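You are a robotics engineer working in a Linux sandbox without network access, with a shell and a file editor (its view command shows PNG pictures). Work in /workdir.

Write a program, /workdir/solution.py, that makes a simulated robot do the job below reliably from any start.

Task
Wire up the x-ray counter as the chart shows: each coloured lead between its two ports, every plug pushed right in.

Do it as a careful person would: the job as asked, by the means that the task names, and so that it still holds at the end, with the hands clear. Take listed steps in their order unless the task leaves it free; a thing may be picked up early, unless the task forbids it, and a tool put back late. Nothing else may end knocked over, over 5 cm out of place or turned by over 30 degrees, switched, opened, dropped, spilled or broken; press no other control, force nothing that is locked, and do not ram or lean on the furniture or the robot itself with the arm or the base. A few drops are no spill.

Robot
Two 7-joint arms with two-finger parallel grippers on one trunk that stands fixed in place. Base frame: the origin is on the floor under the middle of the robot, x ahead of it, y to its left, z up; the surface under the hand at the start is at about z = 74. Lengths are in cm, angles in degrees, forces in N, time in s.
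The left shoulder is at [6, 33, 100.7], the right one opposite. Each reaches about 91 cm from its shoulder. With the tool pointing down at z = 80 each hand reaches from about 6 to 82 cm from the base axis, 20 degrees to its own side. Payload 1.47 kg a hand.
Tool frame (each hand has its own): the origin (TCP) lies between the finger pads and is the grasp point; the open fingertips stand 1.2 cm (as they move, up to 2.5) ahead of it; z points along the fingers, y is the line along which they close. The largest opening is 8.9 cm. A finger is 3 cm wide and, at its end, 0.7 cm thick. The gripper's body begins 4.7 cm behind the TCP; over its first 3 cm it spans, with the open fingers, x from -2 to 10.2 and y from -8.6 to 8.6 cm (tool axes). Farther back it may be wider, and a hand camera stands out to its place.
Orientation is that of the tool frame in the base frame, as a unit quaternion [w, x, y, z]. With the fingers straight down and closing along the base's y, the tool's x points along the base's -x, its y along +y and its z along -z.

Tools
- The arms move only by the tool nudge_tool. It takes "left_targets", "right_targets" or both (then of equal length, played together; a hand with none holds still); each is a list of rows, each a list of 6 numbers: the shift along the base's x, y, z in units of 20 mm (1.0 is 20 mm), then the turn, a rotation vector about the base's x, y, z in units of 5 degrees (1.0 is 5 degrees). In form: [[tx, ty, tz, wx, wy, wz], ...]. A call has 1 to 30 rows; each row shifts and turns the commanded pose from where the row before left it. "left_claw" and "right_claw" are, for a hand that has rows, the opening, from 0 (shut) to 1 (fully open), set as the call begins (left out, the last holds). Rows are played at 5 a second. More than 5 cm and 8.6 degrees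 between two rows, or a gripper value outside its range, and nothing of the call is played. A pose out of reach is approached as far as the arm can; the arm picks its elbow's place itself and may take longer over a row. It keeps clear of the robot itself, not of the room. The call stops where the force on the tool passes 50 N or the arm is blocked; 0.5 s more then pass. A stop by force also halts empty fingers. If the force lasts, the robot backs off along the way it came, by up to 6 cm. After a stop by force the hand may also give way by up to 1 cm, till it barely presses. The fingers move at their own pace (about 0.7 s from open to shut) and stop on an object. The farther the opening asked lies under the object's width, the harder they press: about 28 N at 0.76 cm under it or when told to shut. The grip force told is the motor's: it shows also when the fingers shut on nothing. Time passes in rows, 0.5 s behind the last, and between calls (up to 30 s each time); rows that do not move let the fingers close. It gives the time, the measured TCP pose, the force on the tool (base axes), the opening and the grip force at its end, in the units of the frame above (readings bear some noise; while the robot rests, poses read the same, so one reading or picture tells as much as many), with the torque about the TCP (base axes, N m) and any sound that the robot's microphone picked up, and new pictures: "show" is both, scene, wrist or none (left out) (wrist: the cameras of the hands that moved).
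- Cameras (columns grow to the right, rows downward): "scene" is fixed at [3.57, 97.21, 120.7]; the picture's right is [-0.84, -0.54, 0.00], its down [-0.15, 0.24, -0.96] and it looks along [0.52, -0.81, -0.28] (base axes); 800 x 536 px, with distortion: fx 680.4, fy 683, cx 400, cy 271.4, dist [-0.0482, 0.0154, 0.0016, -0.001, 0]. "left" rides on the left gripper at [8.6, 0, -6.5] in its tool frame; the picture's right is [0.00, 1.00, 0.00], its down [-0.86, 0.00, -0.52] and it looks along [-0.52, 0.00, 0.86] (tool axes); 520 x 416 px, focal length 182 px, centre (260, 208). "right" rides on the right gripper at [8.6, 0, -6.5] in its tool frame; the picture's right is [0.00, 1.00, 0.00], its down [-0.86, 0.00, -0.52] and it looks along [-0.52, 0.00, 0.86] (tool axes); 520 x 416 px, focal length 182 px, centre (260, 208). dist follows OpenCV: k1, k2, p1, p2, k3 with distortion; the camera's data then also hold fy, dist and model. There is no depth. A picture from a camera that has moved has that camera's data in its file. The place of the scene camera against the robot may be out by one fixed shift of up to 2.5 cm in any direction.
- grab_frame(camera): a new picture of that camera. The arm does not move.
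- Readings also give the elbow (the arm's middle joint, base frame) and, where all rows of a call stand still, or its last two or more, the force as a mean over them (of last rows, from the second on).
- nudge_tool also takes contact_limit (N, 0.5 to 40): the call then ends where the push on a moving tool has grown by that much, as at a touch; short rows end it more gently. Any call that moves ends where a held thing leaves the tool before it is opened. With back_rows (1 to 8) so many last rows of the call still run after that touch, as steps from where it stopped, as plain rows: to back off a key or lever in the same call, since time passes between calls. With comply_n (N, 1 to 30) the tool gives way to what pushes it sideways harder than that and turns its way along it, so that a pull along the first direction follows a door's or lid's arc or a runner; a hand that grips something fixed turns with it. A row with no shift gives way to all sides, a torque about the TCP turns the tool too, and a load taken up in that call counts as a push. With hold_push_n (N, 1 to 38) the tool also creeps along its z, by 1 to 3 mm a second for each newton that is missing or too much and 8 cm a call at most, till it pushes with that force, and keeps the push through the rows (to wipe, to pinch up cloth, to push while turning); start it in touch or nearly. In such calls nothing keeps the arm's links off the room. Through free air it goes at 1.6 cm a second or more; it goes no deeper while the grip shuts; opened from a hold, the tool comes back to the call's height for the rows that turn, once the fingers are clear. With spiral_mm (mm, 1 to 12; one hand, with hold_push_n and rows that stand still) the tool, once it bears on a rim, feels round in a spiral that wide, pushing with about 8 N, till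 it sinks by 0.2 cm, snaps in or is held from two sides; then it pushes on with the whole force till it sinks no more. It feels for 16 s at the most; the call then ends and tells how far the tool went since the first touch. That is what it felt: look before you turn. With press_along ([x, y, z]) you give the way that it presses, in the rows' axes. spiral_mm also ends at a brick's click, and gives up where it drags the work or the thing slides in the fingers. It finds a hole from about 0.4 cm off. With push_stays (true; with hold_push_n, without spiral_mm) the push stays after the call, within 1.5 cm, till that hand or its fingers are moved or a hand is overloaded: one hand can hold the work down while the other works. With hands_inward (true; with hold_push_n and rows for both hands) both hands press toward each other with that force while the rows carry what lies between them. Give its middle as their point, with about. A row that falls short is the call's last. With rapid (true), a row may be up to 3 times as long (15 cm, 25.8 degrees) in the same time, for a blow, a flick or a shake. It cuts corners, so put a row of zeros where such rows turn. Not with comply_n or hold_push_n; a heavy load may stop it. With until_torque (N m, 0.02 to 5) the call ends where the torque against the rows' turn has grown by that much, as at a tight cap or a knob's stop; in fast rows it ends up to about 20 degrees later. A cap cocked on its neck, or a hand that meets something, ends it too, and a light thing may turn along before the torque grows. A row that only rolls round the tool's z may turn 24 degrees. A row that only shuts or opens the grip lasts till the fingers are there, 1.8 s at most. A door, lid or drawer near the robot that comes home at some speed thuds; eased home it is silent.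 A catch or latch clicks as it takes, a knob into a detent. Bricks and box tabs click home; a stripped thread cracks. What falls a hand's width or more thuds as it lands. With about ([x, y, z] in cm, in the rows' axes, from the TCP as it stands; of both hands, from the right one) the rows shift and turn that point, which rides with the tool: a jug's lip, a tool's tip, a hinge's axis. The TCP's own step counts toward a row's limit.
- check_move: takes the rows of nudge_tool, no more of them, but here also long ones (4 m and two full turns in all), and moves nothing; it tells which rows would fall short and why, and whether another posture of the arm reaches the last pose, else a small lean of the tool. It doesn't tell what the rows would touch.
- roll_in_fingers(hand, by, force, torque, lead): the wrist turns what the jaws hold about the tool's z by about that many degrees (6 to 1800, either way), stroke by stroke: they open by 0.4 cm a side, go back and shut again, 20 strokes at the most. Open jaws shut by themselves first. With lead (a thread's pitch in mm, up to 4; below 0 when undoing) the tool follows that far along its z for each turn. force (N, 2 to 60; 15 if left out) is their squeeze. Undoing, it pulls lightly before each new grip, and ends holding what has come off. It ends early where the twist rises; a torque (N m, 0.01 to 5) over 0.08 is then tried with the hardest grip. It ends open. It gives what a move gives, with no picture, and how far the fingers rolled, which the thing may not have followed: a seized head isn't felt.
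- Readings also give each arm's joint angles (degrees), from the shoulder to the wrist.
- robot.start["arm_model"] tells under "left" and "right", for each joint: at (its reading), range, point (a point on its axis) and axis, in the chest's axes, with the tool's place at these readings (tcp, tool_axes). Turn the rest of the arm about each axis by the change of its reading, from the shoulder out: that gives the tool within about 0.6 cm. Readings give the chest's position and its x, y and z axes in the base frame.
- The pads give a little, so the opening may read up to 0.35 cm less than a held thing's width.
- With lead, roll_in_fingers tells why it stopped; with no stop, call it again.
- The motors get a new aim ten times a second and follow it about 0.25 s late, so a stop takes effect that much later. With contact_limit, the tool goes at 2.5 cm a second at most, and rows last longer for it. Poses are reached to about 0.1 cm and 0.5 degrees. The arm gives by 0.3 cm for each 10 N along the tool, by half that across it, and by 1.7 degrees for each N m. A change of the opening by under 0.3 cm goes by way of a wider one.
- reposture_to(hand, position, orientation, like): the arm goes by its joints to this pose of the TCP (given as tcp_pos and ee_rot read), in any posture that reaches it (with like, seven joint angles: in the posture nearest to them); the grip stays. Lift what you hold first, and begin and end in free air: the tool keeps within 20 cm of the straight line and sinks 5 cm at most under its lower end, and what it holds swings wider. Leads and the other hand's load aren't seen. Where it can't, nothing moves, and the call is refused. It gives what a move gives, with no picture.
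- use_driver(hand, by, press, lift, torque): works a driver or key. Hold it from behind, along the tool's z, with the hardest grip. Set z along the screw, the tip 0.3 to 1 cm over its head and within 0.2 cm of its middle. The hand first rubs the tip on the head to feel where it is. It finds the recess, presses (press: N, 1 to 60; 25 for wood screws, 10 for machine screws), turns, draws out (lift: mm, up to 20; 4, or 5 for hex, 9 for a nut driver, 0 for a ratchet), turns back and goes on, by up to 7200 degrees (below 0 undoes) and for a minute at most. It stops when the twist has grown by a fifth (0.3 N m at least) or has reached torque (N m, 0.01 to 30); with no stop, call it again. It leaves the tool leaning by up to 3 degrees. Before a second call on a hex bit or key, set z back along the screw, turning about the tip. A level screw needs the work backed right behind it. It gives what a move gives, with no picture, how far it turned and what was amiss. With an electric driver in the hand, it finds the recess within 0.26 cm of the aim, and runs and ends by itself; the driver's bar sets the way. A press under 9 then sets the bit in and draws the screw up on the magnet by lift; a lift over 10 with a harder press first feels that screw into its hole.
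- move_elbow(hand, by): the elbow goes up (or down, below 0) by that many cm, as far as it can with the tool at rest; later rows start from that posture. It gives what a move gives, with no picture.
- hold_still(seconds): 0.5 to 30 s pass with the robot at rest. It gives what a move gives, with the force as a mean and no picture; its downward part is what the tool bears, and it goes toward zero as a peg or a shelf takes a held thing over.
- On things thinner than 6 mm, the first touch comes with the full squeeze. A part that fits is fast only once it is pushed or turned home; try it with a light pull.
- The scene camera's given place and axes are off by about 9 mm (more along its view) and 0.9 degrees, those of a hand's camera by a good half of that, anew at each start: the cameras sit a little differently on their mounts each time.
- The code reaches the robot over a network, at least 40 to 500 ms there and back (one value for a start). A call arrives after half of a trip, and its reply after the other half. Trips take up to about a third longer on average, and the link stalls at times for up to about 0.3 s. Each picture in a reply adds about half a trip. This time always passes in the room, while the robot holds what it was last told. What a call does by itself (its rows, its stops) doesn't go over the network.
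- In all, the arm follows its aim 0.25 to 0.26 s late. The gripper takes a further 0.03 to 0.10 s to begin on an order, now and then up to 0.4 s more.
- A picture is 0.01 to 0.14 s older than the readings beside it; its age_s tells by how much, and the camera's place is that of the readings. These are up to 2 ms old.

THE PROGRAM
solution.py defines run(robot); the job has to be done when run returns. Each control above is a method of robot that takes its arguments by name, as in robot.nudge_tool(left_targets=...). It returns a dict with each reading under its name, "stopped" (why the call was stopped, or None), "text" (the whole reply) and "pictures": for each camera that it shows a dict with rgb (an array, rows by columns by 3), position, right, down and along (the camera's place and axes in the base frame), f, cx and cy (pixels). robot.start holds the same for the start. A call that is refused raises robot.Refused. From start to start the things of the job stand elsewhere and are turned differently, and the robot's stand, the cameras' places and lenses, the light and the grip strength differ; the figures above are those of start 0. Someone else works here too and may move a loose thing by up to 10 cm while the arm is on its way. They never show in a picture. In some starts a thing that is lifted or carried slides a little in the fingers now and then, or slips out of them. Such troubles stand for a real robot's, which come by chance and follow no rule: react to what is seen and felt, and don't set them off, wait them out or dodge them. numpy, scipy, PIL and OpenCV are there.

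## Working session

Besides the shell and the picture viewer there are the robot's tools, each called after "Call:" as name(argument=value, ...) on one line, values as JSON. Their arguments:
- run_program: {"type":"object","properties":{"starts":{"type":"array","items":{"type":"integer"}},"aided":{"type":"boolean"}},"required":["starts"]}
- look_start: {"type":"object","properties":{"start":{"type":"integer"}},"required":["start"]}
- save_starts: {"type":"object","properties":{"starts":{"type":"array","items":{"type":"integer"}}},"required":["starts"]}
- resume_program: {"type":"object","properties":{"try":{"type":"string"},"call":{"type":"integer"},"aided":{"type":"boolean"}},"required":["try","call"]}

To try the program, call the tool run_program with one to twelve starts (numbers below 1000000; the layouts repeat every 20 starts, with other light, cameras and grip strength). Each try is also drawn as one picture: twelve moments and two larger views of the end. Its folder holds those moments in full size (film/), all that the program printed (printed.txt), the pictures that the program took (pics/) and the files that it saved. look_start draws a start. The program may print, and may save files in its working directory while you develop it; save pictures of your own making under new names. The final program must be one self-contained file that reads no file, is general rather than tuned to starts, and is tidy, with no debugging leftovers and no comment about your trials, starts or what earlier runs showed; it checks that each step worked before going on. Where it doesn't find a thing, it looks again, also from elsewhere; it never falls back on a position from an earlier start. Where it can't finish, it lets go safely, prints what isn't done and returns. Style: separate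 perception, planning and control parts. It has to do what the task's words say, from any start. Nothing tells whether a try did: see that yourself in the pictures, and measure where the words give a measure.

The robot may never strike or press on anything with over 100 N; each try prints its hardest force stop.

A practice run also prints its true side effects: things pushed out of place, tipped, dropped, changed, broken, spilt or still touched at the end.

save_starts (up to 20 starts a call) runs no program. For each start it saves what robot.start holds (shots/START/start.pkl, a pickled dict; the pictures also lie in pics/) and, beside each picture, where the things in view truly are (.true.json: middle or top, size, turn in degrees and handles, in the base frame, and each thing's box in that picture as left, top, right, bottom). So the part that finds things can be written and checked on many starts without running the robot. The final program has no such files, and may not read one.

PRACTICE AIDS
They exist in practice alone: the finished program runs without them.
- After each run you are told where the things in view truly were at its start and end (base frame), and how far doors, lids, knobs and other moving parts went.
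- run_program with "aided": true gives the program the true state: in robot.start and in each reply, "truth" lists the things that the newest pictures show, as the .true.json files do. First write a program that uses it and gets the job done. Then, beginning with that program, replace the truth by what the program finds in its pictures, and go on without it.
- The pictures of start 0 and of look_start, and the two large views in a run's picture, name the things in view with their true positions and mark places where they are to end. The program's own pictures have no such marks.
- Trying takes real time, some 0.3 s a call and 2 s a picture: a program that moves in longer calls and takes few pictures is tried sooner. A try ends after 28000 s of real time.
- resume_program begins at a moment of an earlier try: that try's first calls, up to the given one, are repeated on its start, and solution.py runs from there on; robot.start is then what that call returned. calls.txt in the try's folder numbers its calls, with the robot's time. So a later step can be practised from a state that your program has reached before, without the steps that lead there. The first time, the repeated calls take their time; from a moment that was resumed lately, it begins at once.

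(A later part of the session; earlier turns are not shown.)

Call:
run_program(starts=[20,21,22,23,24,25,26,27,30,31,32,33], aided=true)

```text
start 20: the program ran to its end; ended at 337 s after 107 calls; force stops 0; side effects: none; picture: runs/013_start20/film.png
truly, at the start (base frame, cm): red lead middle [39.4, 8.3, 75.1]; red plug middle [38.8, 29.6, 75.5], turned 2.0 degrees; red plug middle [39.9, -13.0, 75.5], turned 2.0 degrees; green lead middle [32.1, 1.1, 75.1]; green plug middle [31.4, 30.9, 75.5], turned 3.0 degrees; green plug middle [32.9, -28.7, 75.5], turned 2.0 degrees; blue lead middle [43.4, -4.6, 75.1]; blue plug middle [42.9, 13.6, 75.5], turned 2.0 degrees; blue plug middle [43.8, -22.9, 75.5], turned 2.0 degrees; yellow lead middle [35.9, -1.8, 75.1]; yellow plug middle [35.5, 16.5, 75.5], turned -179.0 degrees; yellow plug middle [36.4, -20.1, 75.5], turned 2.0 degrees; module crate middle [56.0, -7.3, 82.8], turned -89.0 degrees; point detector middle [55.8, 22.7, 80.1], turned -89.0 degrees; counter board middle [46.3, 1.4, 75.4], turned -89.0 degrees
truly, at the end (base frame, cm): red lead middle [37.7, 25.5, 75.2]; red plug middle [34.4, 46.4, 74.7], turned 13.0 degrees; red plug middle [37.2, 4.3, 75.5], turned 173.0 degrees; green lead middle [35.1, 12.7, 76.0]; green plug middle [31.2, 41.9, 74.8], turned -9.0 degrees; green plug middle [48.1, -9.7, 79.8], turned -91.0 degrees; blue lead middle [39.7, -1.9, 76.6]; blue plug middle [39.3, 15.8, 75.5], turned -7.0 degrees; blue plug middle [48.2, -13.9, 79.8], turned -87.0 degrees; yellow lead middle [35.9, -1.8, 75.1]; yellow plug middle [35.5, 16.5, 75.5], turned 1.0 degrees; yellow plug middle [36.4, -20.1, 75.5], turned -179.0 degrees; point detector middle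 [55.8, 22.7, 80.1], turned -89.0 degrees; module crate middle [56.0, -7.3, 82.8], turned -89.0 degrees; counter board middle [46.4, 1.4, 75.4], turned -89.0 degrees
pushed to -2.4 [array([-6.2, 29. ,  0.7]), array([-2.6, -6.4,  0.7])] from -6.0
Not done: the red lead is not right in DETECTOR HV.
Not done: the red lead is not right in HV SUPPLY OUT.
Not done: the green lead is not right in DETECTOR SIGNAL.
Not done: the blue lead is not right in ANALYSER IN.
Not done: the yellow lead is not right in ANALYSER OUT.
Not done: the yellow lead is not right in COUNTER IN.
sim 336.7

start 21: the program ran to its end; ended at 1098 s after 385 calls; force stops 0; side effects: none; picture: runs/013_start21/film.png
truly, at the start (base frame, cm): red lead middle [38.8, 8.4, 75.1]; red plug middle [38.7, 29.7, 75.5], turned 1.0 degrees; red plug middle [39.0, -12.9, 75.5], turned 1.0 degrees; green lead middle [31.5, 1.3, 75.1]; green plug middle [31.3, 31.1, 75.5], turned 2.0 degrees; green plug middle [31.7, -28.4, 75.5], turned 1.0 degrees; blue lead middle [42.6, -4.6, 75.1]; blue plug middle [42.5, 13.7, 75.5], turned 1.0 degrees; blue plug middle [42.8, -22.9, 75.5], turned 1.0 degrees; yellow lead middle [35.3, -1.7, 75.1]; yellow plug middle [35.1, 16.6, 75.5], turned -180.0 degrees; yellow plug middle [35.4, -19.9, 75.5], turned 1.0 degrees; module crate middle [55.2, -7.5, 82.8], turned -90.0 degrees; counter board middle [45.7, 1.4, 75.4], turned -90.0 degrees; point detector middle [55.6, 22.5, 80.1], turned -90.0 degrees
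truly, at the end (base frame, cm): red lead middle [37.1, 23.1, 77.9]; red plug middle [48.3, 20.2, 79.8], turned -89.0 degrees; red plug middle [36.3, 10.3, 75.5], turned -8.0 degrees; green lead middle [33.1, 14.7, 76.6]; green plug middle [47.2, 24.8, 79.8], turned -90.0 degrees; green plug middle [30.9, -11.8, 75.5], turned -178.0 degrees; blue lead middle [37.8, 0.0, 77.6]; blue plug middle [47.2, -1.2, 79.8], turned 90.0 degrees; blue plug middle [40.0, -11.8, 75.5], turned -175.0 degrees; yellow lead middle [36.5, -5.9, 76.8]; yellow plug middle [47.3, -5.4, 79.8], turned -86.0 degrees; yellow plug middle [35.3, -19.4, 75.5], turned 178.0 degrees; point detector middle [55.8, 22.5, 80.1], turned -90.0 degrees; module crate middle [55.2, -7.5, 82.8], turned -90.0 degrees; counter board middle [45.7, 1.4, 75.4], turned -90.0 degrees; wiring chart middle [77.4, 37.6, 87.3], turned -93.0 degrees
ight elbow has no room on that way.
Trying again: the right elbow has no room on that way.
Trying again: the right elbow has no room on that way.
Letting go: the right elbow has no room on that way.
Trying again: the right elbow has no room on that way.
Trying again: the right elbow has no room on that way.
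Trying again: the right elbow has no room on that way.
Letting go: the right elbow has no room on that way.
Trying again: the right elbow has no room on that way.
Trying again: the right elbow has no room on that way.
Trying again: the right elbow has no room on that way.
Letting go: the right elbow has no room on that way.
Trying again: the right elbow has no room on that way.
Trying again: the right elbow has no room on that way.
Trying again: the right elbow has no room on that way.
Trying again: the right elbow has no room on that way.
Trying again: the right elbow has no room on that way.
Trying again: the right elbow has no room on that way.
Letting go: the right elbow has no room on that way.
Trying again: the right elbow has no room on that way.
Trying again: the right elbow has no room on that way.
Trying again: the right elbow has no room on that way.
Trying again: the right elbow has no room on that way.
Letting go: the right elbow has no room on that way.
Trying again: the right elbow has no room on that way.
Letting go: the right elbow has no room on that way.
Trying again: the right elbow has no room on that way.
Letting go: the right elbow has no room on that way.
Trying again: the right elbow has no room on that way.
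Trying again: the right elbow has no room on that way.
Trying again: the right elbow has no room on that way.
Trying again: the right elbow has no room on that way.
Trying again: the right elbow has no room on that way.
Trying again: the right elbow has no room on that way.
Letting go: the right elbow has no room on that way.
Trying again: the right elbow has no room on that way.
Trying again: the right elbow has no room on that way.
Trying again: the right elbow has no room on that way.
Letting go: the right elbow has no room on that way.
Trying again: the right elbow has no room on that way.
Trying again: the right elbow has no room on that way.
Letting go: the right elbow has no room on that way.
Not done: the red lead is not right in HV SUPPLY OUT.
Not done: the green lead is not right in AMPLIFIER IN.
Not done: the blue lead is not right in AMPLIFIER OUT.
Not done: the yellow lead is not right in COUNTER IN.
sim 1097.8

start 22: the program ran to its end; ended at 345 s after 111 calls; force stops 0; side effects: none; picture: runs/013_start22/film.png
truly, at the start (base frame, cm): red lead middle [34.7, 9.0, 75.1]; red plug middle [34.7, 30.3, 75.5], turned 0.0 degrees; red plug middle [34.7, -12.3, 75.5], turned 0.0 degrees; green lead middle [27.3, 2.0, 75.1]; green plug middle [27.3, 31.8, 75.5], turned 1.0 degrees; green plug middle [27.3, -27.8, 75.5], turned 0.0 degrees; blue lead middle [38.4, -4.0, 75.1]; blue plug middle [38.4, 14.3, 75.5], turned 0.0 degrees; blue plug middle [38.4, -22.3, 75.5], turned 0.0 degrees; yellow lead middle [31.0, -1.0, 75.1]; yellow plug middle [31.0, 17.3, 75.5], turned 180.0 degrees; yellow plug middle [31.0, -19.3, 75.5], turned 0.0 degrees; module crate middle [50.9, -7.0, 82.8], turned -90.0 degrees; point detector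 middle [51.5, 23.0, 80.1], turned -90.0 degrees; counter board middle [41.5, 2.0, 75.4], turned -90.0 degrees
truly, at the end (base frame, cm): red lead middle [34.6, 26.1, 75.2]; red plug middle [34.9, 47.4, 74.7], turned -7.0 degrees; red plug middle [35.0, 4.8, 75.5], turned -180.0 degrees; green lead middle [31.3, 13.8, 76.0]; green plug middle [28.5, 43.2, 74.8], turned -24.0 degrees; green plug middle [43.0, -9.1, 79.8], turned 92.0 degrees; blue lead middle [36.3, -1.2, 76.5]; blue plug middle [37.1, 16.5, 75.5], turned -3.0 degrees; blue plug middle [43.0, -13.4, 79.8], turned -86.0 degrees; yellow lead middle [31.0, -1.0, 75.1]; yellow plug middle [31.0, 17.3, 75.5], turned -1.0 degrees; yellow plug middle [31.0, -19.3, 75.5], turned 179.0 degrees; point detector middle [51.5, 23.0, 80.1], turned -90.0 degrees; module crate middle [50.9, -7.0, 82.8], turned -90.0 degrees; counter board middle [41.5, 2.0, 75.4], turned -90.0 degrees
pushed to -1.4 [array([-6.4, 29. ,  0.7]), array([-2.4, -6.3,  0.7])] from -6.1
Not done: the red lead is not right in DETECTOR HV.
Not done: the red lead is not right in HV SUPPLY OUT.
Not done: the green lead is not right in DETECTOR SIGNAL.
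Not done: the blue lead is not right in ANALYSER IN.
Not done: the yellow lead is not right in ANALYSER OUT.
Not done: the yellow lead is not right in COUNTER IN.
sim 344.8

start 23: the program ran to its end; ended at 929 s after 320 calls; force stops 0; side effects: none; picture: runs/013_start23/film.png
truly, at the start (base frame, cm): red lead middle [39.7, 9.0, 75.1]; red plug middle [39.7, 30.3, 75.5], turned 0.0 degrees; red plug middle [39.7, -12.3, 75.5], turned 0.0 degrees; green lead middle [32.3, 2.0, 75.1]; green plug middle [32.3, 31.8, 75.5], turned 1.0 degrees; green plug middle [32.3, -27.8, 75.5], turned 0.0 degrees; blue lead middle [43.4, -4.0, 75.1]; blue plug middle [43.4, 14.3, 75.5], turned 0.0 degrees; blue plug middle [43.4, -22.3, 75.5], turned 0.0 degrees; yellow lead middle [36.0, -1.0, 75.1]; yellow plug middle [36.0, 17.3, 75.5], turned 180.0 degrees; yellow plug middle [36.0, -19.3, 75.5], turned 0.0 degrees; point detector middle [56.5, 23.0, 80.1], turned -90.0 degrees; module crate middle [55.9, -7.0, 82.8], turned -90.0 degrees; counter board middle [46.5, 2.0, 75.4], turned -90.0 degrees
truly, at the end (base frame, cm): red lead middle [39.2, 21.0, 77.3]; red plug middle [49.2, 20.7, 79.8], turned -91.0 degrees; red plug middle [41.0, 5.5, 75.5], turned -173.0 degrees; green lead middle [33.8, 11.9, 75.9]; green plug middle [48.2, 25.3, 79.8], turned -84.0 degrees; green plug middle [32.1, -15.2, 75.5], turned -180.0 degrees; blue lead middle [40.2, -1.7, 76.8]; blue plug middle [48.0, -0.6, 79.8], turned -95.0 degrees; blue plug middle [39.2, -15.8, 75.5], turned 169.0 degrees; yellow lead middle [37.2, -5.2, 76.8]; yellow plug middle [48.0, -4.8, 79.8], turned -89.0 degrees; yellow plug middle [36.1, -18.6, 75.5], turned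 -179.0 degrees; point detector middle [56.7, 23.0, 80.1], turned -90.0 degrees; module crate middle [55.9, -7.0, 82.8], turned -90.0 degrees; counter board middle [46.5, 2.0, 75.4], turned -90.0 degrees; wiring chart middle [78.2, 34.5, 87.3], turned -92.0 degrees
ght elbow has no room on that way.
Trying again: the right elbow has no room on that way.
Letting go: the right elbow has no room on that way.
Trying again: the right elbow has no room on that way.
Trying again: the right elbow has no room on that way.
Letting go: the right elbow has no room on that way.
Trying again: the right elbow has no room on that way.
Letting go: the right elbow has no room on that way.
Trying again: the right elbow has no room on that way.
Trying again: the right elbow has no room on that way.
Trying again: the right elbow has no room on that way.
Trying again: the right elbow has no room on that way.
Trying again: the right elbow has no room on that way.
Letting go: the right elbow has no room on that way.
Trying again: the fingers did not shut on the red cable alone.
Trying again: the right elbow has no room on that way.
Trying again: the right elbow has no room on that way.
Trying again: the right elbow has no room on that way.
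Trying again: the right elbow has no room on that way.
Letting go: the right elbow has no room on that way.
Trying again: the right elbow has no room on that way.
Letting go: the right elbow has no room on that way.
Trying again: the right elbow has no room on that way.
Letting go: the right elbow has no room on that way.
Trying again: the right elbow has no room on that way.
Trying again: the right elbow has no room on that way.
Letting go: the right elbow has no room on that way.
Trying again: the right elbow has no room on that way.
Trying again: the right elbow has no room on that way.
Letting go: the right elbow has no room on that way.
Trying again: the right elbow has no room on that way.
Letting go: the right elbow has no room on that way.
Trying again: the right elbow has no room on that way.
Letting go: the right elbow has no room on that way.
Trying again: the right elbow has no room on that way.
Trying again: the right elbow has no room on that way.
Letting go: the right elbow has no room on that way.
Trying again: the right elbow has no room on that way.
Letting go: the right elbow has no room on that way.
Trying again: the right elbow has no room on that way.
Trying again: the right elbow has no room on that way.
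Trying again: the right elbow has no room on that way.
Not done: the red lead is not right in HV SUPPLY OUT.
Not done: the green lead is not right in AMPLIFIER IN.
Not done: the blue lead is not right in AMPLIFIER OUT.
Not done: the yellow lead is not right in COUNTER IN.
sim 928.7

start 24: the program ran to its end; ended at 373 s after 116 calls; force stops 0; side effects: none; picture: runs/013_start24/film.png
truly, at the start (base frame, cm): red lead middle [44.7, 4.0, 75.1]; red plug middle [44.7, 25.3, 75.5], turned 0.0 degrees; red plug middle [44.7, -17.3, 75.5], turned 0.0 degrees; green lead middle [37.3, -3.0, 75.1]; green plug middle [37.3, 26.8, 75.5], turned 1.0 degrees; green plug middle [37.3, -32.8, 75.5], turned 0.0 degrees; blue lead middle [48.4, -9.0, 75.1]; blue plug middle [48.4, 9.3, 75.5], turned 0.0 degrees; blue plug middle [48.4, -27.3, 75.5], turned 0.0 degrees; yellow lead middle [41.0, -6.0, 75.1]; yellow plug middle [41.0, 12.3, 75.5], turned 180.0 degrees; yellow plug middle [41.0, -24.3, 75.5], turned 0.0 degrees; point detector middle [61.5, 18.0, 80.1], turned -90.0 degrees; module crate middle [60.9, -12.0, 82.8], turned -90.0 degrees
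truly, at the end (base frame, cm): red lead middle [44.1, 20.9, 75.1]; red plug middle [40.2, 41.7, 74.7], turned 8.0 degrees; red plug middle [45.0, -0.3, 75.5], turned -177.0 degrees; green lead middle [40.7, 8.6, 76.0]; green plug middle [37.4, 37.9, 74.8], turned -24.0 degrees; green plug middle [53.0, -14.1, 79.8], turned -99.0 degrees; blue lead middle [44.7, -5.9, 76.9]; blue plug middle [45.5, 11.7, 75.5], turned -11.0 degrees; blue plug middle [53.0, -18.3, 79.8], turned -89.0 degrees; yellow lead middle [41.0, -6.0, 75.1]; yellow plug middle [41.0, 12.3, 75.5], turned -178.0 degrees; yellow plug middle [41.0, -24.3, 75.5], turned -177.0 degrees; point detector middle [61.5, 18.0, 80.1], turned -90.0 degrees; module crate middle [60.9, -12.0, 82.8], turned -90.0 degrees; counter board middle [51.5, -3.0, 75.4], turned -90.0 degrees
pushed to -4.2 [array([-6.8, 29. ,  0.7]), array([-4.4, -6.8,  0.7])] from -6.2
Not done: the red lead is not right in DETECTOR HV.
Not done: the red lead is not right in HV SUPPLY OUT.
Not done: the green lead is not right in DETECTOR SIGNAL.
Not done: the blue lead is not right in ANALYSER IN.
Not done: the yellow lead is not right in ANALYSER OUT.
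Not done: the yellow lead is not right in COUNTER IN.
sim 372.6

start 25: the program ran to its end; ended at 371 s after 114 calls; force stops 0; side effects: none; picture: runs/013_start25/film.png
truly, at the start (base frame, cm): red lead middle [39.7, 14.0, 75.1]; red plug middle [39.7, 35.3, 75.5], turned 0.0 degrees; red plug middle [39.7, -7.3, 75.5], turned 0.0 degrees; green lead middle [32.3, 7.0, 75.1]; green plug middle [32.3, 36.8, 75.5], turned 1.0 degrees; green plug middle [32.3, -22.8, 75.5], turned 0.0 degrees; blue lead middle [43.4, 1.0, 75.1]; blue plug middle [43.4, 19.3, 75.5], turned 0.0 degrees; blue plug middle [43.4, -17.3, 75.5], turned 0.0 degrees; yellow lead middle [36.0, 4.0, 75.1]; yellow plug middle [36.0, 22.3, 75.5], turned 180.0 degrees; yellow plug middle [36.0, -14.3, 75.5], turned 0.0 degrees; module crate middle [55.9, -2.0, 82.8], turned -90.0 degrees; counter board middle [46.5, 7.0, 75.4], turned -90.0 degrees; point detector middle [56.5, 28.0, 80.1], turned -90.0 degrees
truly, at the end (base frame, cm): red lead middle [39.2, 31.0, 75.2]; red plug middle [40.0, 52.3, 74.7], turned -9.0 degrees; red plug middle [38.7, 9.7, 75.5], turned 176.0 degrees; green lead middle [35.4, 18.2, 76.0]; green plug middle [32.7, 47.5, 74.8], turned -109.0 degrees; green plug middle [48.0, -4.1, 79.8], turned 90.0 degrees; blue lead middle [39.7, 3.9, 77.5]; blue plug middle [40.4, 21.5, 75.5], turned 171.0 degrees; blue plug middle [48.0, -8.3, 79.8], turned 90.0 degrees; yellow lead middle [36.0, 4.0, 75.1]; yellow plug middle [36.0, 22.3, 75.5], turned -1.0 degrees; yellow plug middle [36.0, -14.3, 75.5], turned 0.0 degrees; point detector middle [56.5, 28.0, 80.1], turned -90.0 degrees; module crate middle [55.9, -2.0, 82.8],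 turned -90.0 degrees; counter board middle [46.5, 7.0, 75.4], turned -90.0 degrees; wiring chart middle [78.7, 42.2, 87.3], turned -91.0 degrees
pushed to -1.4 [array([-6.1, 28.9,  0.7]), array([-2.6, -6.5,  0.7])] from -6.2
Not done: the red lead is not right in DETECTOR HV.
Not done: the red lead is not right in HV SUPPLY OUT.
Not done: the green lead is not right in DETECTOR SIGNAL.
Not done: the blue lead is not right in ANALYSER IN.
Not done: the yellow lead is not right in ANALYSER OUT.
Not done: the yellow lead is not right in COUNTER IN.
sim 371.1

start 26: the program ran to its end; ended at 1189 s after 388 calls; force stops 0; side effects: none; picture: runs/013_start26/film.png
truly, at the start (base frame, cm): red lead middle [34.7, 9.0, 75.1]; red plug middle [34.7, 30.3, 75.5], turned 0.0 degrees; red plug middle [34.7, -12.3, 75.5], turned 0.0 degrees; green lead middle [27.3, 2.0, 75.1]; green plug middle [27.3, 31.8, 75.5], turned 1.0 degrees; green plug middle [27.3, -27.8, 75.5], turned 0.0 degrees; blue lead middle [38.4, -4.0, 75.1]; blue plug middle [38.4, 14.3, 75.5], turned 0.0 degrees; blue plug middle [38.4, -22.3, 75.5], turned 0.0 degrees; yellow lead middle [31.0, -1.0, 75.1]; yellow plug middle [31.0, 17.3, 75.5], turned 180.0 degrees; yellow plug middle [31.0, -19.3, 75.5], turned 0.0 degrees; module crate middle [50.9, -7.0, 82.8], turned -90.0 degrees; point detector middle [51.5, 23.0, 80.1], turned -90.0 degrees
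truly, at the end (base frame, cm): red lead middle [33.5, 21.1, 76.9]; red plug middle [44.1, 20.7, 79.8], turned -90.0 degrees; red plug middle [33.9, 5.1, 75.5], turned -1.0 degrees; green lead middle [29.2, 12.3, 76.3]; green plug middle [43.1, 25.4, 79.8], turned -89.0 degrees; green plug middle [27.0, -14.8, 75.5], turned -179.0 degrees; blue lead middle [34.5, -2.0, 76.9]; blue plug middle [43.0, -0.6, 79.8], turned -90.0 degrees; blue plug middle [36.7, -15.4, 75.5], turned -178.0 degrees; yellow lead middle [31.8, -5.7, 76.8]; yellow plug middle [43.0, -4.8, 79.8], turned 89.0 degrees; yellow plug middle [33.9, -18.4, 75.5], turned -160.0 degrees; point detector middle [51.6, 23.0, 80.1], turned -90.0 degrees; module crate middle [50.9, -7.0, 82.8], turned -90.0 degrees; counter board middle [41.5, 2.0, 75.4], turned -90.0 degrees
pushed to -1.4 [array([-6.7, 28.9,  0.7]), array([-2.7, -6.4,  0.7])] from -6.2
Trying again: the right elbow has no room on that way.
Letting go: the right elbow has no room on that way.
Trying again: the right elbow has no room on that way.
Letting go: the right elbow has no room on that way.
Trying again: the right elbow has no room on that way.
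Letting go: the right elbow has no room on that way.
Trying again: the right elbow has no room on that way.
Trying again: the right elbow has no room on that way.
Trying again: the right elbow has no room on that way.
Trying again: the right elbow has no room on that way.
Trying again: the right elbow has no room on that way.
Trying again: the right elbow has no room on that way.
Trying again: the right elbow has no room on that way.
Trying again: the right elbow has no room on that way.
Trying again: the right elbow has no room on that way.
Trying again: the right elbow has no room on that way.
Trying again: the right elbow has no room on that way.
Trying again: the right elbow has no room on that way.
Trying again: the right elbow has no room on that way.
Trying again: the right elbow has no room on that way.
Trying again: the right elbow has no room on that way.
Trying again: the right elbow has no room on that way.
Trying again: the right elbow has no room on that way.
Trying again: the right elbow has no room on that way.
Trying again: the right elbow has no room on that way.
Trying again: the right elbow has no room on that way.
Trying again: the right elbow has no room on that way.
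Trying again: the right elbow has no room on that way.
Trying again: the right elbow has no room on that way.
Trying again: the right elbow has no room on that way.
Trying again: the right elbow has no room on that way.
Trying again: the right elbow has no room on that way.
Trying again: the right elbow has no room on that way.
Trying again: the right elbow has no room on that way.
Not done: the red lead is not right in HV SUPPLY OUT.
Not done: the green lead is not right in AMPLIFIER IN.
Not done: the blue lead is not right in AMPLIFIER OUT.
Not done: the yellow lead is not right in COUNTER IN.
sim 1189.1

start 27: the program ran to its end; ended at 330 s after 104 calls; force stops 0; side effects: none; picture: runs/013_start27/film.png
truly, at the start (base frame, cm): red lead middle [36.0, 8.2, 75.1]; red plug middle [34.9, 29.4, 75.5], turned 3.0 degrees; red plug middle [37.1, -13.1, 75.5], turned 3.0 degrees; green lead middle [29.0, 0.8, 75.1]; green plug middle [27.5, 30.5, 75.5], turned 5.0 degrees; green plug middle [30.5, -29.0, 75.5], turned 3.0 degrees; blue lead middle [40.4, -4.6, 75.1]; blue plug middle [39.4, 13.6, 75.5], turned 3.0 degrees; blue plug middle [41.3, -22.9, 75.5], turned 3.0 degrees; yellow lead middle [32.9, -2.0, 75.1]; yellow plug middle [31.9, 16.2, 75.5], turned -177.0 degrees; yellow plug middle [33.8, -20.3, 75.5], turned 3.0 degrees; module crate middle [53.0, -7.0, 82.8], turned -87.0 degrees; point detector middle [52.1, 23.0, 80.1], turned -87.0 degrees; counter board middle [43.2, 1.5, 75.4], turned -87.0 degrees
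truly, at the end (base frame, cm): red lead middle [33.4, 25.0, 75.2]; red plug middle [32.7, 46.3, 74.7], turned 179.0 degrees; red plug middle [34.4, 3.7, 75.5], turned -2.0 degrees; green lead middle [32.2, 12.5, 76.0]; green plug middle [28.5, 41.7, 74.8], turned -29.0 degrees; green plug middle [45.2, -9.5, 79.8], turned 80.0 degrees; blue lead middle [36.9, -2.2, 76.6]; blue plug middle [36.3, 15.5, 75.5], turned -3.0 degrees; blue plug middle [45.4, -13.7, 79.9], turned 71.0 degrees; yellow lead middle [32.9, -2.0, 75.1]; yellow plug middle [32.0, 16.2, 75.5], turned -177.0 degrees; yellow plug middle [33.9, -20.3, 75.5], turned 3.0 degrees; point detector middle [52.1, 23.0, 80.1], turned -87.0 degrees; module crate middle [53.0, -7.0, 82.8], turned -87.0 degrees; counter board middle [43.2, 1.5, 75.4], turned -87.0 degrees
pushed to -1.4 [array([-5.8, 29. ,  0.7]), array([-2.3, -6.3,  0.7])] from -6.0
Not done: the red lead is not right in DETECTOR HV.
Not done: the red lead is not right in HV SUPPLY OUT.
Not done: the green lead is not right in DETECTOR SIGNAL.
Not done: the blue lead is not right in ANALYSER IN.
Not done: the yellow lead is not right in ANALYSER OUT.
Not done: the yellow lead is not right in COUNTER IN.
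sim 330.2

start 30: the program ran to its end; ended at 1204 s after 400 calls; force stops 0; side effects: none; picture: runs/013_start30/film.png
truly, at the start (base frame, cm): red lead middle [34.7, 9.0, 75.1]; red plug middle [34.7, 30.3, 75.5], turned 0.0 degrees; red plug middle [34.7, -12.3, 75.5], turned 0.0 degrees; green lead middle [27.3, 2.0, 75.1]; green plug middle [27.3, 31.8, 75.5], turned 1.0 degrees; green plug middle [27.3, -27.8, 75.5], turned 0.0 degrees; blue lead middle [38.4, -4.0, 75.1]; blue plug middle [38.4, 14.3, 75.5], turned 0.0 degrees; blue plug middle [38.4, -22.3, 75.5], turned 0.0 degrees; yellow lead middle [31.0, -1.0, 75.1]; yellow plug middle [31.0, 17.3, 75.5], turned 180.0 degrees; yellow plug middle [31.0, -19.3, 75.5], turned 0.0 degrees; module crate middle [50.9, -7.0, 82.8], turned -90.0 degrees; point detector middle [51.5, 23.0, 80.1], turned -90.0 degrees; counter board middle [41.5, 2.0, 75.4], turned -90.0 degrees
truly, at the end (base frame, cm): red lead middle [33.8, 21.8, 76.7]; red plug middle [44.2, 20.8, 79.8], turned -90.0 degrees; red plug middle [32.9, 5.9, 75.5], turned -173.0 degrees; green lead middle [29.1, 12.2, 76.2]; green plug middle [43.2, 25.4, 79.8], turned -97.0 degrees; green plug middle [27.1, -15.0, 75.5], turned -179.0 degrees; blue lead middle [35.3, 0.0, 77.0]; blue plug middle [43.0, -0.6, 79.8], turned -130.0 degrees; blue plug middle [30.8, -12.9, 75.5], turned 155.0 degrees; yellow lead middle [30.8, -5.2, 76.7]; yellow plug middle [43.0, -4.8, 79.8], turned -90.0 degrees; yellow plug middle [29.9, -18.2, 75.5], turned -167.0 degrees; point detector middle [51.7, 23.1, 80.1], turned -90.0 degrees; module crate middle [51.0, -7.0, 82.8], turned -90.0 degrees; counter board middle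 [41.5, 2.0, 75.4], turned -90.0 degrees
, -6.3,  0.7])] from -6.0
Trying again: the right elbow has no room on that way.
Letting go: the right elbow has no room on that way.
Trying again: the right elbow has no room on that way.
Trying again: the right elbow has no room on that way.
Trying again: the right elbow has no room on that way.
Trying again: the right elbow has no room on that way.
Trying again: the right elbow has no room on that way.
Trying again: the right elbow has no room on that way.
Trying again: the right elbow has no room on that way.
Trying again: the right elbow has no room on that way.
Trying again: the right elbow has no room on that way.
Trying again: the right elbow has no room on that way.
Letting go: the right elbow has no room on that way.
Trying again: the right elbow has no room on that way.
Trying again: the right elbow has no room on that way.
Trying again: the right elbow has no room on that way.
Trying again: the right elbow has no room on that way.
Letting go: the right elbow has no room on that way.
Trying again: the right elbow has no room on that way.
Trying again: the right elbow has no room on that way.
Trying again: the right elbow has no room on that way.
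Trying again: the right elbow has no room on that way.
Trying again: the right elbow has no room on that way.
Trying again: the right elbow has no room on that way.
Trying again: the right elbow has no room on that way.
Trying again: the right elbow has no room on that way.
Trying again: the right elbow has no room on that way.
Trying again: the right elbow has no room on that way.
Trying again: the right elbow has no room on that way.
Trying again: the right elbow has no room on that way.
Trying again: the right elbow has no room on that way.
Trying again: the right elbow has no room on that way.
Trying again: the right elbow has no room on that way.
Trying again: the right elbow has no room on that way.
Trying again: the right elbow has no room on that way.
Letting go: the right elbow has no room on that way.
Trying again: the right elbow has no room on that way.
Letting go: the right elbow has no room on that way.
Trying again: the right elbow has no room on that way.
Trying again: the right elbow has no room on that way.
Trying again: the right elbow has no room on that way.
Not done: the red lead is not right in HV SUPPLY OUT.
Not done: the green lead is not right in AMPLIFIER IN.
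Not done: the blue lead is not right in AMPLIFIER OUT.
Not done: the yellow lead is not right in COUNTER IN.
sim 1203.4

start 31: the program ran to its end; ended at 391 s after 117 calls; force stops 0; side effects: none; picture: runs/013_start31/film.png
truly, at the start (base frame, cm): red lead middle [44.5, 8.3, 75.1]; red plug middle [44.6, 29.6, 75.5], turned 0.0 degrees; red plug middle [44.5, -13.0, 75.5], turned 0.0 degrees; green lead middle [37.1, 1.3, 75.1]; green plug middle [37.2, 31.1, 75.5], turned 2.0 degrees; green plug middle [37.0, -28.4, 75.5], turned 0.0 degrees; blue lead middle [48.2, -4.7, 75.1]; blue plug middle [48.2, 13.6, 75.5], turned 0.0 degrees; blue plug middle [48.1, -23.0, 75.5], turned 0.0 degrees; yellow lead middle [40.8, -1.7, 75.1]; yellow plug middle [40.8, 16.6, 75.5], turned 179.0 degrees; yellow plug middle [40.8, -20.0, 75.5], turned 0.0 degrees; point detector middle [61.4, 22.3, 80.1], turned -90.0 degrees; counter board middle [51.3, 1.3, 75.4], turned -90.0 degrees; module crate middle [60.7, -7.7, 82.8], turned -90.0 degrees
truly, at the end (base frame, cm): red lead middle [43.8, 25.5, 75.3]; red plug middle [44.2, 46.8, 74.7], turned -3.0 degrees; red plug middle [42.9, 4.2, 75.5], turned 173.0 degrees; green lead middle [40.4, 12.9, 76.1]; green plug middle [37.2, 42.2, 74.8], turned -13.0 degrees; green plug middle [52.8, -9.8, 79.8], turned -148.0 degrees; blue lead middle [44.7, -1.8, 76.6]; blue plug middle [45.9, 15.8, 75.5], turned -14.0 degrees; blue plug middle [52.8, -14.1, 79.8], turned -90.0 degrees; yellow lead middle [40.8, -1.7, 75.1]; yellow plug middle [40.9, 16.6, 75.5], turned 4.0 degrees; yellow plug middle [40.8, -20.0, 75.5], turned 180.0 degrees; point detector middle [61.4, 22.3, 80.1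], turned -90.0 degrees; module crate middle [60.7, -7.7, 82.8], turned -90.0 degrees; counter board middle [51.3, 1.3, 75.4], turned -90.0 degrees
pushed to -4.2 [array([-6.7, 28.9,  0.7]), array([-4.2, -6.8,  0.7])] from -6.0
Not done: the red lead is not right in DETECTOR HV.
Not done: the red lead is not right in HV SUPPLY OUT.
Not done: the green lead is not right in DETECTOR SIGNAL.
Not done: the blue lead is not right in ANALYSER IN.
Not done: the yellow lead is not right in ANALYSER OUT.
Not done: the yellow lead is not right in COUNTER IN.
sim 391.2

start 32: the program ran to its end; ended at 458 s after 130 calls; force stops 0; side effects: none; picture: runs/013_start32/film.png
truly, at the start (base frame, cm): red lead middle [34.7, 9.0, 75.1]; red plug middle [34.7, 30.3, 75.5], turned 0.0 degrees; red plug middle [34.7, -12.3, 75.5], turned 0.0 degrees; green lead middle [27.3, 2.0, 75.1]; green plug middle [27.3, 31.8, 75.5], turned 1.0 degrees; green plug middle [27.3, -27.8, 75.5], turned 0.0 degrees; blue lead middle [38.4, -4.0, 75.1]; blue plug middle [38.4, 14.3, 75.5], turned 0.0 degrees; blue plug middle [38.4, -22.3, 75.5], turned 0.0 degrees; yellow lead middle [31.0, -1.0, 75.1]; yellow plug middle [31.0, 17.3, 75.5], turned 180.0 degrees; yellow plug middle [31.0, -19.3, 75.5], turned 0.0 degrees; point detector middle [51.5, 23.0, 80.1], turned -90.0 degrees; module crate middle [50.9, -7.0, 82.8], turned -90.0 degrees; counter board middle [41.5, 2.0, 75.4], turned -90.0 degrees
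truly, at the end (base frame, cm): red lead middle [34.8, 26.1, 75.2]; red plug middle [36.0, 47.3, 74.7], turned -11.0 degrees; red plug middle [34.6, 4.8, 75.5], turned 179.0 degrees; green lead middle [30.9, 13.5, 76.1]; green plug middle [28.4, 42.8, 74.8], turned -101.0 degrees; green plug middle [43.0, -9.1, 79.8], turned 81.0 degrees; blue lead middle [36.2, -1.2, 76.4]; blue plug middle [37.5, 16.5, 75.5], turned -8.0 degrees; blue plug middle [43.0, -13.3, 79.8], turned 88.0 degrees; yellow lead middle [31.1, -1.0, 75.1]; yellow plug middle [31.2, 17.3, 75.5], turned 180.0 degrees; yellow plug middle [31.2, -19.3, 75.5], turned 0.0 degrees; point detector middle [51.5, 23.0, 80.1], turned -90.0 degrees; module crate middle [50.9, -7.0, 82.8], turned -90.0 degrees; counter board middle [41.5, 2.0, 75.4], turned -90.0 degrees
pushed to -4.2 [array([-6.8, 28.9,  0.7]), array([-4.4, -6.6,  0.7])] from -6.2
Not done: the red lead is not right in DETECTOR HV.
Not done: the red lead is not right in HV SUPPLY OUT.
Not done: the green lead is not right in DETECTOR SIGNAL.
Not done: the blue lead is not right in ANALYSER IN.
Not done: the yellow lead is not right in ANALYSER OUT.
Not done: the yellow lead is not right in COUNTER IN.
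sim 457.3

start 33: the program ran to its end; ended at 396 s after 131 calls; force stops 0; side effects: none; picture: runs/013_start33/film.png
truly, at the start (base frame, cm): red lead middle [39.7, 4.0, 75.1]; red plug middle [39.7, 25.3, 75.5], turned 0.0 degrees; red plug middle [39.7, -17.3, 75.5], turned 0.0 degrees; green lead middle [32.3, -3.0, 75.1]; green plug middle [32.3, 26.8, 75.5], turned 1.0 degrees; green plug middle [32.3, -32.8, 75.5], turned 0.0 degrees; blue lead middle [43.4, -9.0, 75.1]; blue plug middle [43.4, 9.3, 75.5], turned 0.0 degrees; blue plug middle [43.4, -27.3, 75.5], turned 0.0 degrees; yellow lead middle [36.0, -6.0, 75.1]; yellow plug middle [36.0, 12.3, 75.5], turned 180.0 degrees; yellow plug middle [36.0, -24.3, 75.5], turned 0.0 degrees; module crate middle [55.9, -12.0, 82.8], turned -90.0 degrees; point detector middle [56.5, 18.0, 80.1], turned -90.0 degrees; counter board middle [46.5, -3.0, 75.4], turned -90.0 degrees
truly, at the end (base frame, cm): red lead middle [39.4, 21.1, 75.2]; red plug middle [39.1, 42.4, 74.7], turned -5.0 degrees; red plug middle [40.4, -0.2, 75.5], turned -175.0 degrees; green lead middle [35.5, 8.6, 76.1]; green plug middle [32.4, 37.9, 74.8], turned -11.0 degrees; green plug middle [48.0, -14.1, 79.8], turned -84.0 degrees; blue lead middle [39.9, -6.1, 76.7]; blue plug middle [41.9, 11.3, 75.5], turned -19.0 degrees; blue plug middle [48.0, -18.3, 79.8], turned -90.0 degrees; yellow lead middle [36.0, -6.0, 75.1]; yellow plug middle [36.0, 12.3, 75.5], turned 0.0 degrees; yellow plug middle [36.0, -24.3, 75.5], turned 0.0 degrees; point detector middle [56.5, 18.0, 80.1], turned -90.0 degrees; module crate middle [55.9, -12.0, 82.8], turned -90.0 degrees; counter board middle [46.5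, -3.0, 75.4], turned -90.0 degrees
pushed to -4.2 [array([-7. , 29.2,  0.7]), array([-4.4, -6.6,  0.7])] from -6.1
Not done: the red lead is not right in DETECTOR HV.
Not done: the red lead is not right in HV SUPPLY OUT.
Not done: the green lead is not right in DETECTOR SIGNAL.
Not done: the blue lead is not right in ANALYSER IN.
Not done: the yellow lead is not right in ANALYSER OUT.
Not done: the yellow lead is not right in COUNTER IN.
sim 396.2
```

```bash
cd /workdir && grep -h '## after drag' runs/013_*/log.txt | cut -c1-30 | tr '\n' ' '; echo; for r in runs/013_*; do echo "== $r"; grep -E '^# plan_rake|^===== (haul|connect blue)' $r/log.txt | head -4 | cut -c1-170; done; awk '/===== rake/{f=1} f{print; if(n++>26) exit}' runs/013_start26/log.txt | grep -vE '^# (find_|plug_gap)' | cut -c1-200
```

```text
## after drag -5.9589903639542 ## after drag -6.1975919212938 ## after drag -6.0962299366421 ## after drag -6.2713741985550 ## after drag -6.1745306106920 ## after drag -6.1640279555947 ## after drag -6.1720057972953 ## after drag -6.0221647424265 ## after drag -5.9642380188548 ## after drag -6.0428656546968 ## after drag -6.2443997920121 ## after drag -6.1038210289891 
== runs/013_start20
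# plan_rake blue (-2.23,-8.20,0.70) y-76 p0.0 (-3.92,-2.92,2.51) y114 p0.0 [-65.04   0.    40.  ] -> (-10.00,-5.57,2.51) y114 p0.0
===== connect blue AMPLIFIER OUT right y-10.5
== runs/013_start21
# plan_rake blue (-2.34,-8.13,0.70) y-75 p0.0 (-3.73,-2.85,2.66) y113 p0.0 [-66.54  -0.    30.  ] -> (-9.64,-5.36,2.66) y113 p0.0
===== haul green
===== connect blue AMPLIFIER OUT right y-10.4
===== connect blue AMPLIFIER OUT right y-10.3
== runs/013_start22
# plan_rake blue (-1.88,-8.00,0.70) y-73 p0.0 (-3.94,-2.48,2.51) y115 p0.0 [-65.31  -0.    40.  ] -> (-9.95,-5.24,2.51) y115 p0.0
===== connect blue AMPLIFIER OUT right y-10.5
== runs/013_start23
# plan_rake blue (-2.81,-8.28,0.70) y-77 p0.0 (-3.80,-3.63,2.66) y112 p0.0 [-67.48  -0.    30.  ] -> (-9.67,-6.05,2.66) y112 p0.0
===== haul green
===== connect blue AMPLIFIER OUT right y-10.5
===== connect blue AMPLIFIER OUT right y-10.4
== runs/013_start24
# plan_rake blue (-4.14,-8.61,0.70) y-81 p0.0 (-3.14,-6.63,2.66) y99 p0.0 [-80.67  -0.    30.  ] -> (-10.07,-7.76,2.66) y99 p0.0
===== connect blue AMPLIFIER OUT right y-8.8
===== connect blue AMPLIFIER OUT right y-8.7
== runs/013_start25
# plan_rake blue (-2.07,-8.18,0.70) y-74 p0.0 (-3.52,-3.63,2.51) y114 p0.0 [-66.21  -0.    40.  ] -> (-9.95,-6.47,2.51) y114 p0.0
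===== connect blue AMPLIFIER OUT right y-10.9
== runs/013_start26
# plan_rake blue (-2.10,-8.09,0.70) y-72 p0.0 (-4.08,-2.31,2.66) y116 p0.0 [-64.41  -0.    30.  ] -> (-9.56,-4.94,2.66) y116 p0.0
===== haul green
===== connect blue AMPLIFIER OUT right y-10.2
===== connect blue AMPLIFIER OUT right y-10.2
== runs/013_start27
# plan_rake blue (-1.88,-8.07,0.70) y-75 p0.0 (-3.24,-3.42,2.51) y107 p0.0 [-69.7  -0.   40. ] -> (-10.23,-5.59,2.51) y107 p0.0
===== connect blue AMPLIFIER OUT right y-10.1
== runs/013_start30
# plan_rake blue (-2.07,-7.97,0.70) y-74 p0.0 (-3.76,-2.42,2.66) y114 p0.0 [-66.32  -0.    30.  ] -> (-9.61,-5.00,2.66) y114 p0.0
===== haul green
===== connect blue AMPLIFIER OUT right y-8.2
===== connect blue AMPLIFIER OUT right y-8.3
== runs/013_start31
# plan_rake blue (-3.97,-8.54,0.70) y-84 p0.0 (-2.85,-6.62,2.66) y96 p0.0 [-84.42   0.    30.  ] -> (-10.11,-7.35,2.66) y96 p0.0
===== connect blue AMPLIFIER OUT right y-8.7
===== connect blue AMPLIFIER OUT right y-8.8
== runs/013_start32
# plan_rake blue (-4.04,-8.40,0.70) y-79 p0.0 (-3.10,-6.39,2.66) y101 p0.0 [-79.1  -0.   30. ] -> (-10.04,-7.70,2.66) y101 p0.0
# plan_rake blue (-4.34,-8.44,0.70) y-79 p0.0 (-3.39,-6.43,2.66) y101 p0.0 [-79.19  -0.    30.  ] -> (-10.05,-7.68,2.66) y101 p0.0
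===== connect blue AMPLIFIER OUT right y-8.6
===== connect blue AMPLIFIER OUT right y-8.5
== runs/013_start33
# plan_rake blue (-4.01,-8.42,0.70) y-79 p0.0 (-3.06,-6.41,2.66) y101 p0.0 [-79.41  -0.    30.  ] -> (-10.04,-7.73,2.66) y101 p0.0
# plan_rake blue (-4.93,-8.56,0.70) y-82 p0.0 (-3.90,-6.59,2.66) y98 p0.0 [-81.69  -0.    30.  ] -> (-10.09,-7.50,2.66) y98 p0.0
===== connect blue AMPLIFIER OUT right y-8.7
===== connect blue AMPLIFIER OUT right y-8.6
===== rake blue
   63 t 224.0 r n 4 p[-4.57 -8.03 21.05] a[ -0.1 -10.2  -0.4] F[-0.2  0.   0.2] w0.00 g19 ey-34 q[48, -9, -22, 126, 1, 72, -153]  PIC 063 
# plan_rake blue (-2.10,-8.09,0.70) y-72 p0.0 (-4.08,-2.31,2.66) y116 p0.0 [-64.41  -0.    30.  ] -> (-9.56,-4.94,2.66) y116 p0.0
# plan_swing right [  48.   -9.  -22.  126.    1.   72. -153.] -> [ -32.  -14.   53.  126.   15.   74. -166.] n4
   64 t 240.2 r n15 p[-5.49 -3.03  5.26] a[-64.4   0.1  30.2] F[-0.4  0.6 -0.2] w0.00 g19 ey-26 q[-77, -8, 117, 165, 5, -18, -78]   
   65 t 243.6 r n13 p[-3.99 -2.22  2.58] a[-64.3   0.2  29.7] F[ 0.  -0.3  0.7] w0.00 g19 ey-22 q[-100, -17, 135, 160, -13, -22, -63] {'contact_limit': 4.0}  
   66 t 248.3 r n15 p[-9.47 -4.88  2.79] a[-64.5  -0.2  30. ] F[0.8 0.7 0.8] w0.00 g19 ey-15 q[-68, -36, 97, 167, -51, -38, -22] {'contact_limit': 8.0}  
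   67 t 250.4 r n 6 p[-9.49 -4.94 10.41] a[-64.5  -0.2  30. ] F[-0.1 -0.4  0. ] w0.00 g18 ey-23 q[-38, -27, 58, 157, -102, -25, 18]   
# plan_swing right [ -38.  -27.   58.  157. -102.  -25.   18.] -> [ -12.  -11.   49.  145. -170.  -13.   94.] n4
   68 t 259.6 r n13 p[-4.7  -8.04 21.13] a[  0. -10.   0.] F[-0.1  0.2  0.4] w0.00 g18 ey-27 q[26, 21, -1, 94, -175, -74, 23]  PIC 068 
===== connect green AMPLIFIER IN right y-10.3
   69 t 269.4 r n16 p[-17.26 -17.06  11.19] a[-92.3  -0.2  -0.1] F[-0.1 -0.1  0.2] w2.48 g0 ey-31 q[-1, -8, 22, 144, -176, -43, 109]  PIC 069 
# plan_swing right [  -1.   -8.   22.  144. -176.  -43.  109.] -> [ -81.  -69.   69.  154. -118.  -80.   37.] n6
   70 t 280.7 r n 6 p[ -8.25 -17.64  11.29] a[-92.3  -0.2  -0. ] F[ 0.3 -0.3 -0. ] w2.48 g0 ey-8 q[-97, -62, 80, 135, -116, -77, 41]  PIC 070 
# fit_plug green flat=False (-17.20,-10.35,0.78) y-92 p0.5 [0.91 0.93] T[-0.03  0.03 -0.03] tilt 90
# fit_plug green flat=True (-17.22,-10.35,0.70) y-92 p0.0 [0.91 0.92] T[-0.01  0.03  0.04] tilt 90
# plan_grasp open 2.5 sb 2.60 h 2.20 tilt 16.0 bite 0.37 roll 0 cost -2.12
# plan_swing right [ -97.  -62.   80.  135. -116.  -77.   41.] -> None nNone
!! suit_posture HITCH the right elbow has no room on that way
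```

```bash
cd /workdir && for r in 24 32 33 25; do awk '/===== rake/{f=1} f{print; if(n++>15) exit}' runs/013_start$r/log.txt | grep -vE '^# (find_loose_plugs [rgy]|plug_gap)' | sed 's/{.contact_limit.*}//' | cut -c1-190; done; grep -h '!!' runs/013_start{24,31,32,33}/log.txt
```

```text
===== rake blue
   60 t 203.4 r n 4 p[-4.6  -9.36 21.13] a[-5.9 -9.8  0.1] F[ 0.1 -0.1 -0. ] w0.00 g22 ey-31 q[33, 5, -21, 111, 5, 73, -164]  PIC 060 
# find_loose_plugs blue (-6.78,30.69,0.70) y90 p0.0; (-4.14,-8.61,0.70) y-81 p0.0
# plan_rake blue (-4.14,-8.61,0.70) y-81 p0.0 (-3.14,-6.63,2.66) y99 p0.0 [-80.67  -0.    30.  ] -> (-10.07,-7.76,2.66) y99 p0.0
   61 t 213.1 r n17 p[-4.6  -6.93  5.14] a[-80.7  -0.2  30.1] F[ 0.  -0.2 -0.5] w0.00 g23 ey-31 q[14, 13, -6, 137, -112, -2, 22]   
   62 t 216.2 r n12 p[-3.04 -6.63  2.67] a[-80.6   0.2  29.8] F[ 0.1  0.3 -0.5] w0.00 g22 ey-31 q[10, 19, 0, 131, -120, 0, 30]   
   63 t 217.9 r n17 p[-4.34 -6.73  3.05] a[-80.7   0.   30.4] F[ 0.1  0.  -0.5] w0.00 g23 ey-31 q[8, 17, 3, 134, -124, 1, 34]   ['stopped in row 5 (right hand): TOUCH']
   64 t 219.8 r n 6 p[-4.41 -6.86 10.5 ] a[-80.7   0.   30.4] F[-0.   0.3  0.3] w0.00 g24 ey-32 q[16, 0, -5, 149, -56, 1, -33]   
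   65 t 223.8 r n15 p[-4.34 -9.3  21.21] a[ -6.1 -10.    0. ] F[-0.   0.1 -0. ] w0.00 g22 ey-31 q[29, 6, -16, 110, 5, 74, -163]  PIC 065 
# find_loose_plugs blue (-5.30,-8.79,0.70) y-83 p0.0; (-7.79,30.62,0.70) y91 p0.0
===== connect green AMPLIFIER IN right y-10.3
===== rake blue
   63 t 226.5 r n 4 p[-4.45 -8.32 20.99] a[ 0.2 -9.9  0.1] F[-0.1 -0.3  0.1] w0.01 g22 ey-34 q[42, -9, -16, 126, 2, 71, -155]  PIC 063 
# find_loose_plugs blue (-6.77,30.72,0.70) y89 p0.0; (-4.04,-8.40,0.70) y-79 p0.0
# plan_rake blue (-4.04,-8.40,0.70) y-79 p0.0 (-3.10,-6.39,2.66) y101 p0.0 [-79.1  -0.   30. ] -> (-10.04,-7.70,2.66) y101 p0.0
# plan_swing right [  42.   -9.  -16.  126.    2.   71. -155.] -> [  82.  -15.  -53.  126.   -7.   72. -147.] n2
   64 t 239.7 r n17 p[-4.44 -6.63  5.21] a[-78.8   0.1  30.2] F[ 0.2 -0.  -0.6] w0.01 g22 ey-31 q[-16, 1, 39, 152, -108, 7, 28]   
   65 t 242.7 r n12 p[-3.53 -6.44  3.16] a[-79.4   0.1  30.2] F[1.  0.2 1.8] w0.01 g23 ey-32 q[-16, 8, 40, 149, -115, 12, 34]   ['stopped in row 10 (right hand): TOUCH']
   66 t 244.3 r n16 p[-4.3  -6.62  3.45] a[-79.5   0.1  30.7] F[ 1.  -2.   2.3] w0.01 g23 ey-32 q[-16, 6, 40, 150, -116, 12, 36]   ['stopped in row 4 (right hand): TOUCH']
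   67 t 246.5 r n 6 p[-4.36 -6.63 10.42] a[-79.6  -0.   30.6] F[-0.1  0.2  0.4] w0.01 g23 ey-31 q[0, -14, 25, 162, -54, 2, -21]   
   68 t 250.6 r n15 p[-4.74 -8.27 21.15] a[ 0.1 -9.9  0.4] F[ 0.  -0.4  0.1] w0.01 g22 ey-38 q[76, -14, -47, 127, -5, 71, -148]  PIC 068 
# find_loose_plugs blue (-6.90,30.70,0.70) y87 p0.0; (-4.35,-8.44,0.70) y-80 p0.0
===== rake blue
   63 t 200.7 r n 4 p[-4.71 -9.3  21.12] a[ -5.4 -10.   -0. ] F[-0.2 -0.4  0.2] w0.01 g23 ey-33 q[41, -5, -25, 122, 2, 72, -159]  PIC 063 
# find_loose_plugs blue (-6.93,30.91,0.70) y89 p0.0; (-4.01,-8.42,0.70) y-79 p0.0
# plan_rake blue (-4.01,-8.42,0.70) y-79 p0.0 (-3.06,-6.41,2.66) y101 p0.0 [-79.41  -0.    30.  ] -> (-10.04,-7.73,2.66) y101 p0.0
# plan_swing right [  41.   -5.  -25.  122.    2.   72. -159.] -> [  70.   -7.  -53.  122.   -2.   72. -156.] n2
   64 t 212.8 r n17 p[-4.56 -6.64  5.24] a[-79.2   0.4  29.9] F[ 0.3 -0.4 -0.4] w0.01 g22 ey-33 q[-27, 7, 38, 146, -113, 4, 22]   
   65 t 215.8 r n12 p[-3.19 -6.42  2.58] a[-79.6  -0.5  30.3] F[ 0.4  0.4 -0. ] w0.01 g23 ey-36 q[-27, 16, 39, 142, -123, 10, 28]   
   66 t 217.2 r n16 p[-4.13 -6.64  2.77] a[-79.5  -0.2  30. ] F[ 0.5 -0.3  0.2] w0.01 g23 ey-35 q[-28, 14, 40, 144, -123, 9, 30]   ['stopped in row 4 (right hand): TOUCH']
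   67 t 219.2 r n 6 p[-4.19 -6.57 10.39] a[-79.5  -0.2  30.1] F[ 0.3 -0.1  0.4] w0.01 g23 ey-31 q[-6, -8, 19, 158, -48, -2, -38]   
   68 t 222.9 r n15 p[-4.65 -9.01 21.2 ] a[-5.6 -9.9 -0.1] F[ 0.  -0.1  0. ] w0.01 g22 ey-34 q[62, -6, -45, 121, -1, 72, -157]  PIC 068 
# find_loose_plugs blue (-4.94,-8.55,0.70) y-82 p0.0; (-7.69,30.90,0.70) y91 p0.0
===== rake blue
   63 t 219.8 r n 4 p[-4.6  -8.16 21.17] a[  0.3 -10.3   0. ] F[-0.1 -0.1 -0.3] w0.00 g22 ey-30 q[23, 4, 6, 112, 5, 73, -154]  PIC 063 
# find_loose_plugs blue (-6.03,30.66,0.70) y88 p0.0; (-2.07,-8.18,0.70) y-74 p0.0
# plan_rake blue (-2.07,-8.18,0.70) y-74 p0.0 (-3.52,-3.63,2.51) y114 p0.0 [-66.21  -0.    40.  ] -> (-9.95,-6.47,2.51) y114 p0.0
   64 t 229.7 r n19 p[-5.13 -4.42  4.78] a[-66.4  -0.1  39.8] F[-0.1  0.5 -0.3] w0.00 g23 ey-24 q[38, 19, 9, 154, 29, -35, -99]   
   65 t 232.9 r n12 p[-3.59 -3.63  2.54] a[-66.4  -0.2  40.2] F[-0.2 -0.3  0.3] w0.00 g23 ey-22 q[36, 26, 8, 150, 26, -38, -98]   
   66 t 236.8 r n16 p[-9.79 -6.36  2.59] a[-65.8   0.3  40.2] F[2.5 1.1 2.2] w0.00 g23 ey-23 q[38, 22, 11, 162, 27, -46, -93]   
   67 t 238.9 r n 6 p[-10.02  -6.44  10.42] a[-65.6   0.4  40. ] F[ 0.  -0.5 -0.1] w0.00 g23 ey-29 q[44, 0, 11, 164, 48, -27, -110]   
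   68 t 242.6 r n14 p[-4.48 -8.24 21.  ] a[-0.3 -9.9 -0. ] F[-0.1  0.2  0. ] w0.00 g23 ey-29 q[51, 4, -24, 112, 6, 73, -155]  PIC 068 
# find_loose_plugs blue (-8.99,28.60,0.70) y91 p0.0; (-9.67,-10.91,0.70) y-94 p0.0
===== connect green AMPLIFIER IN right y-10.5
```

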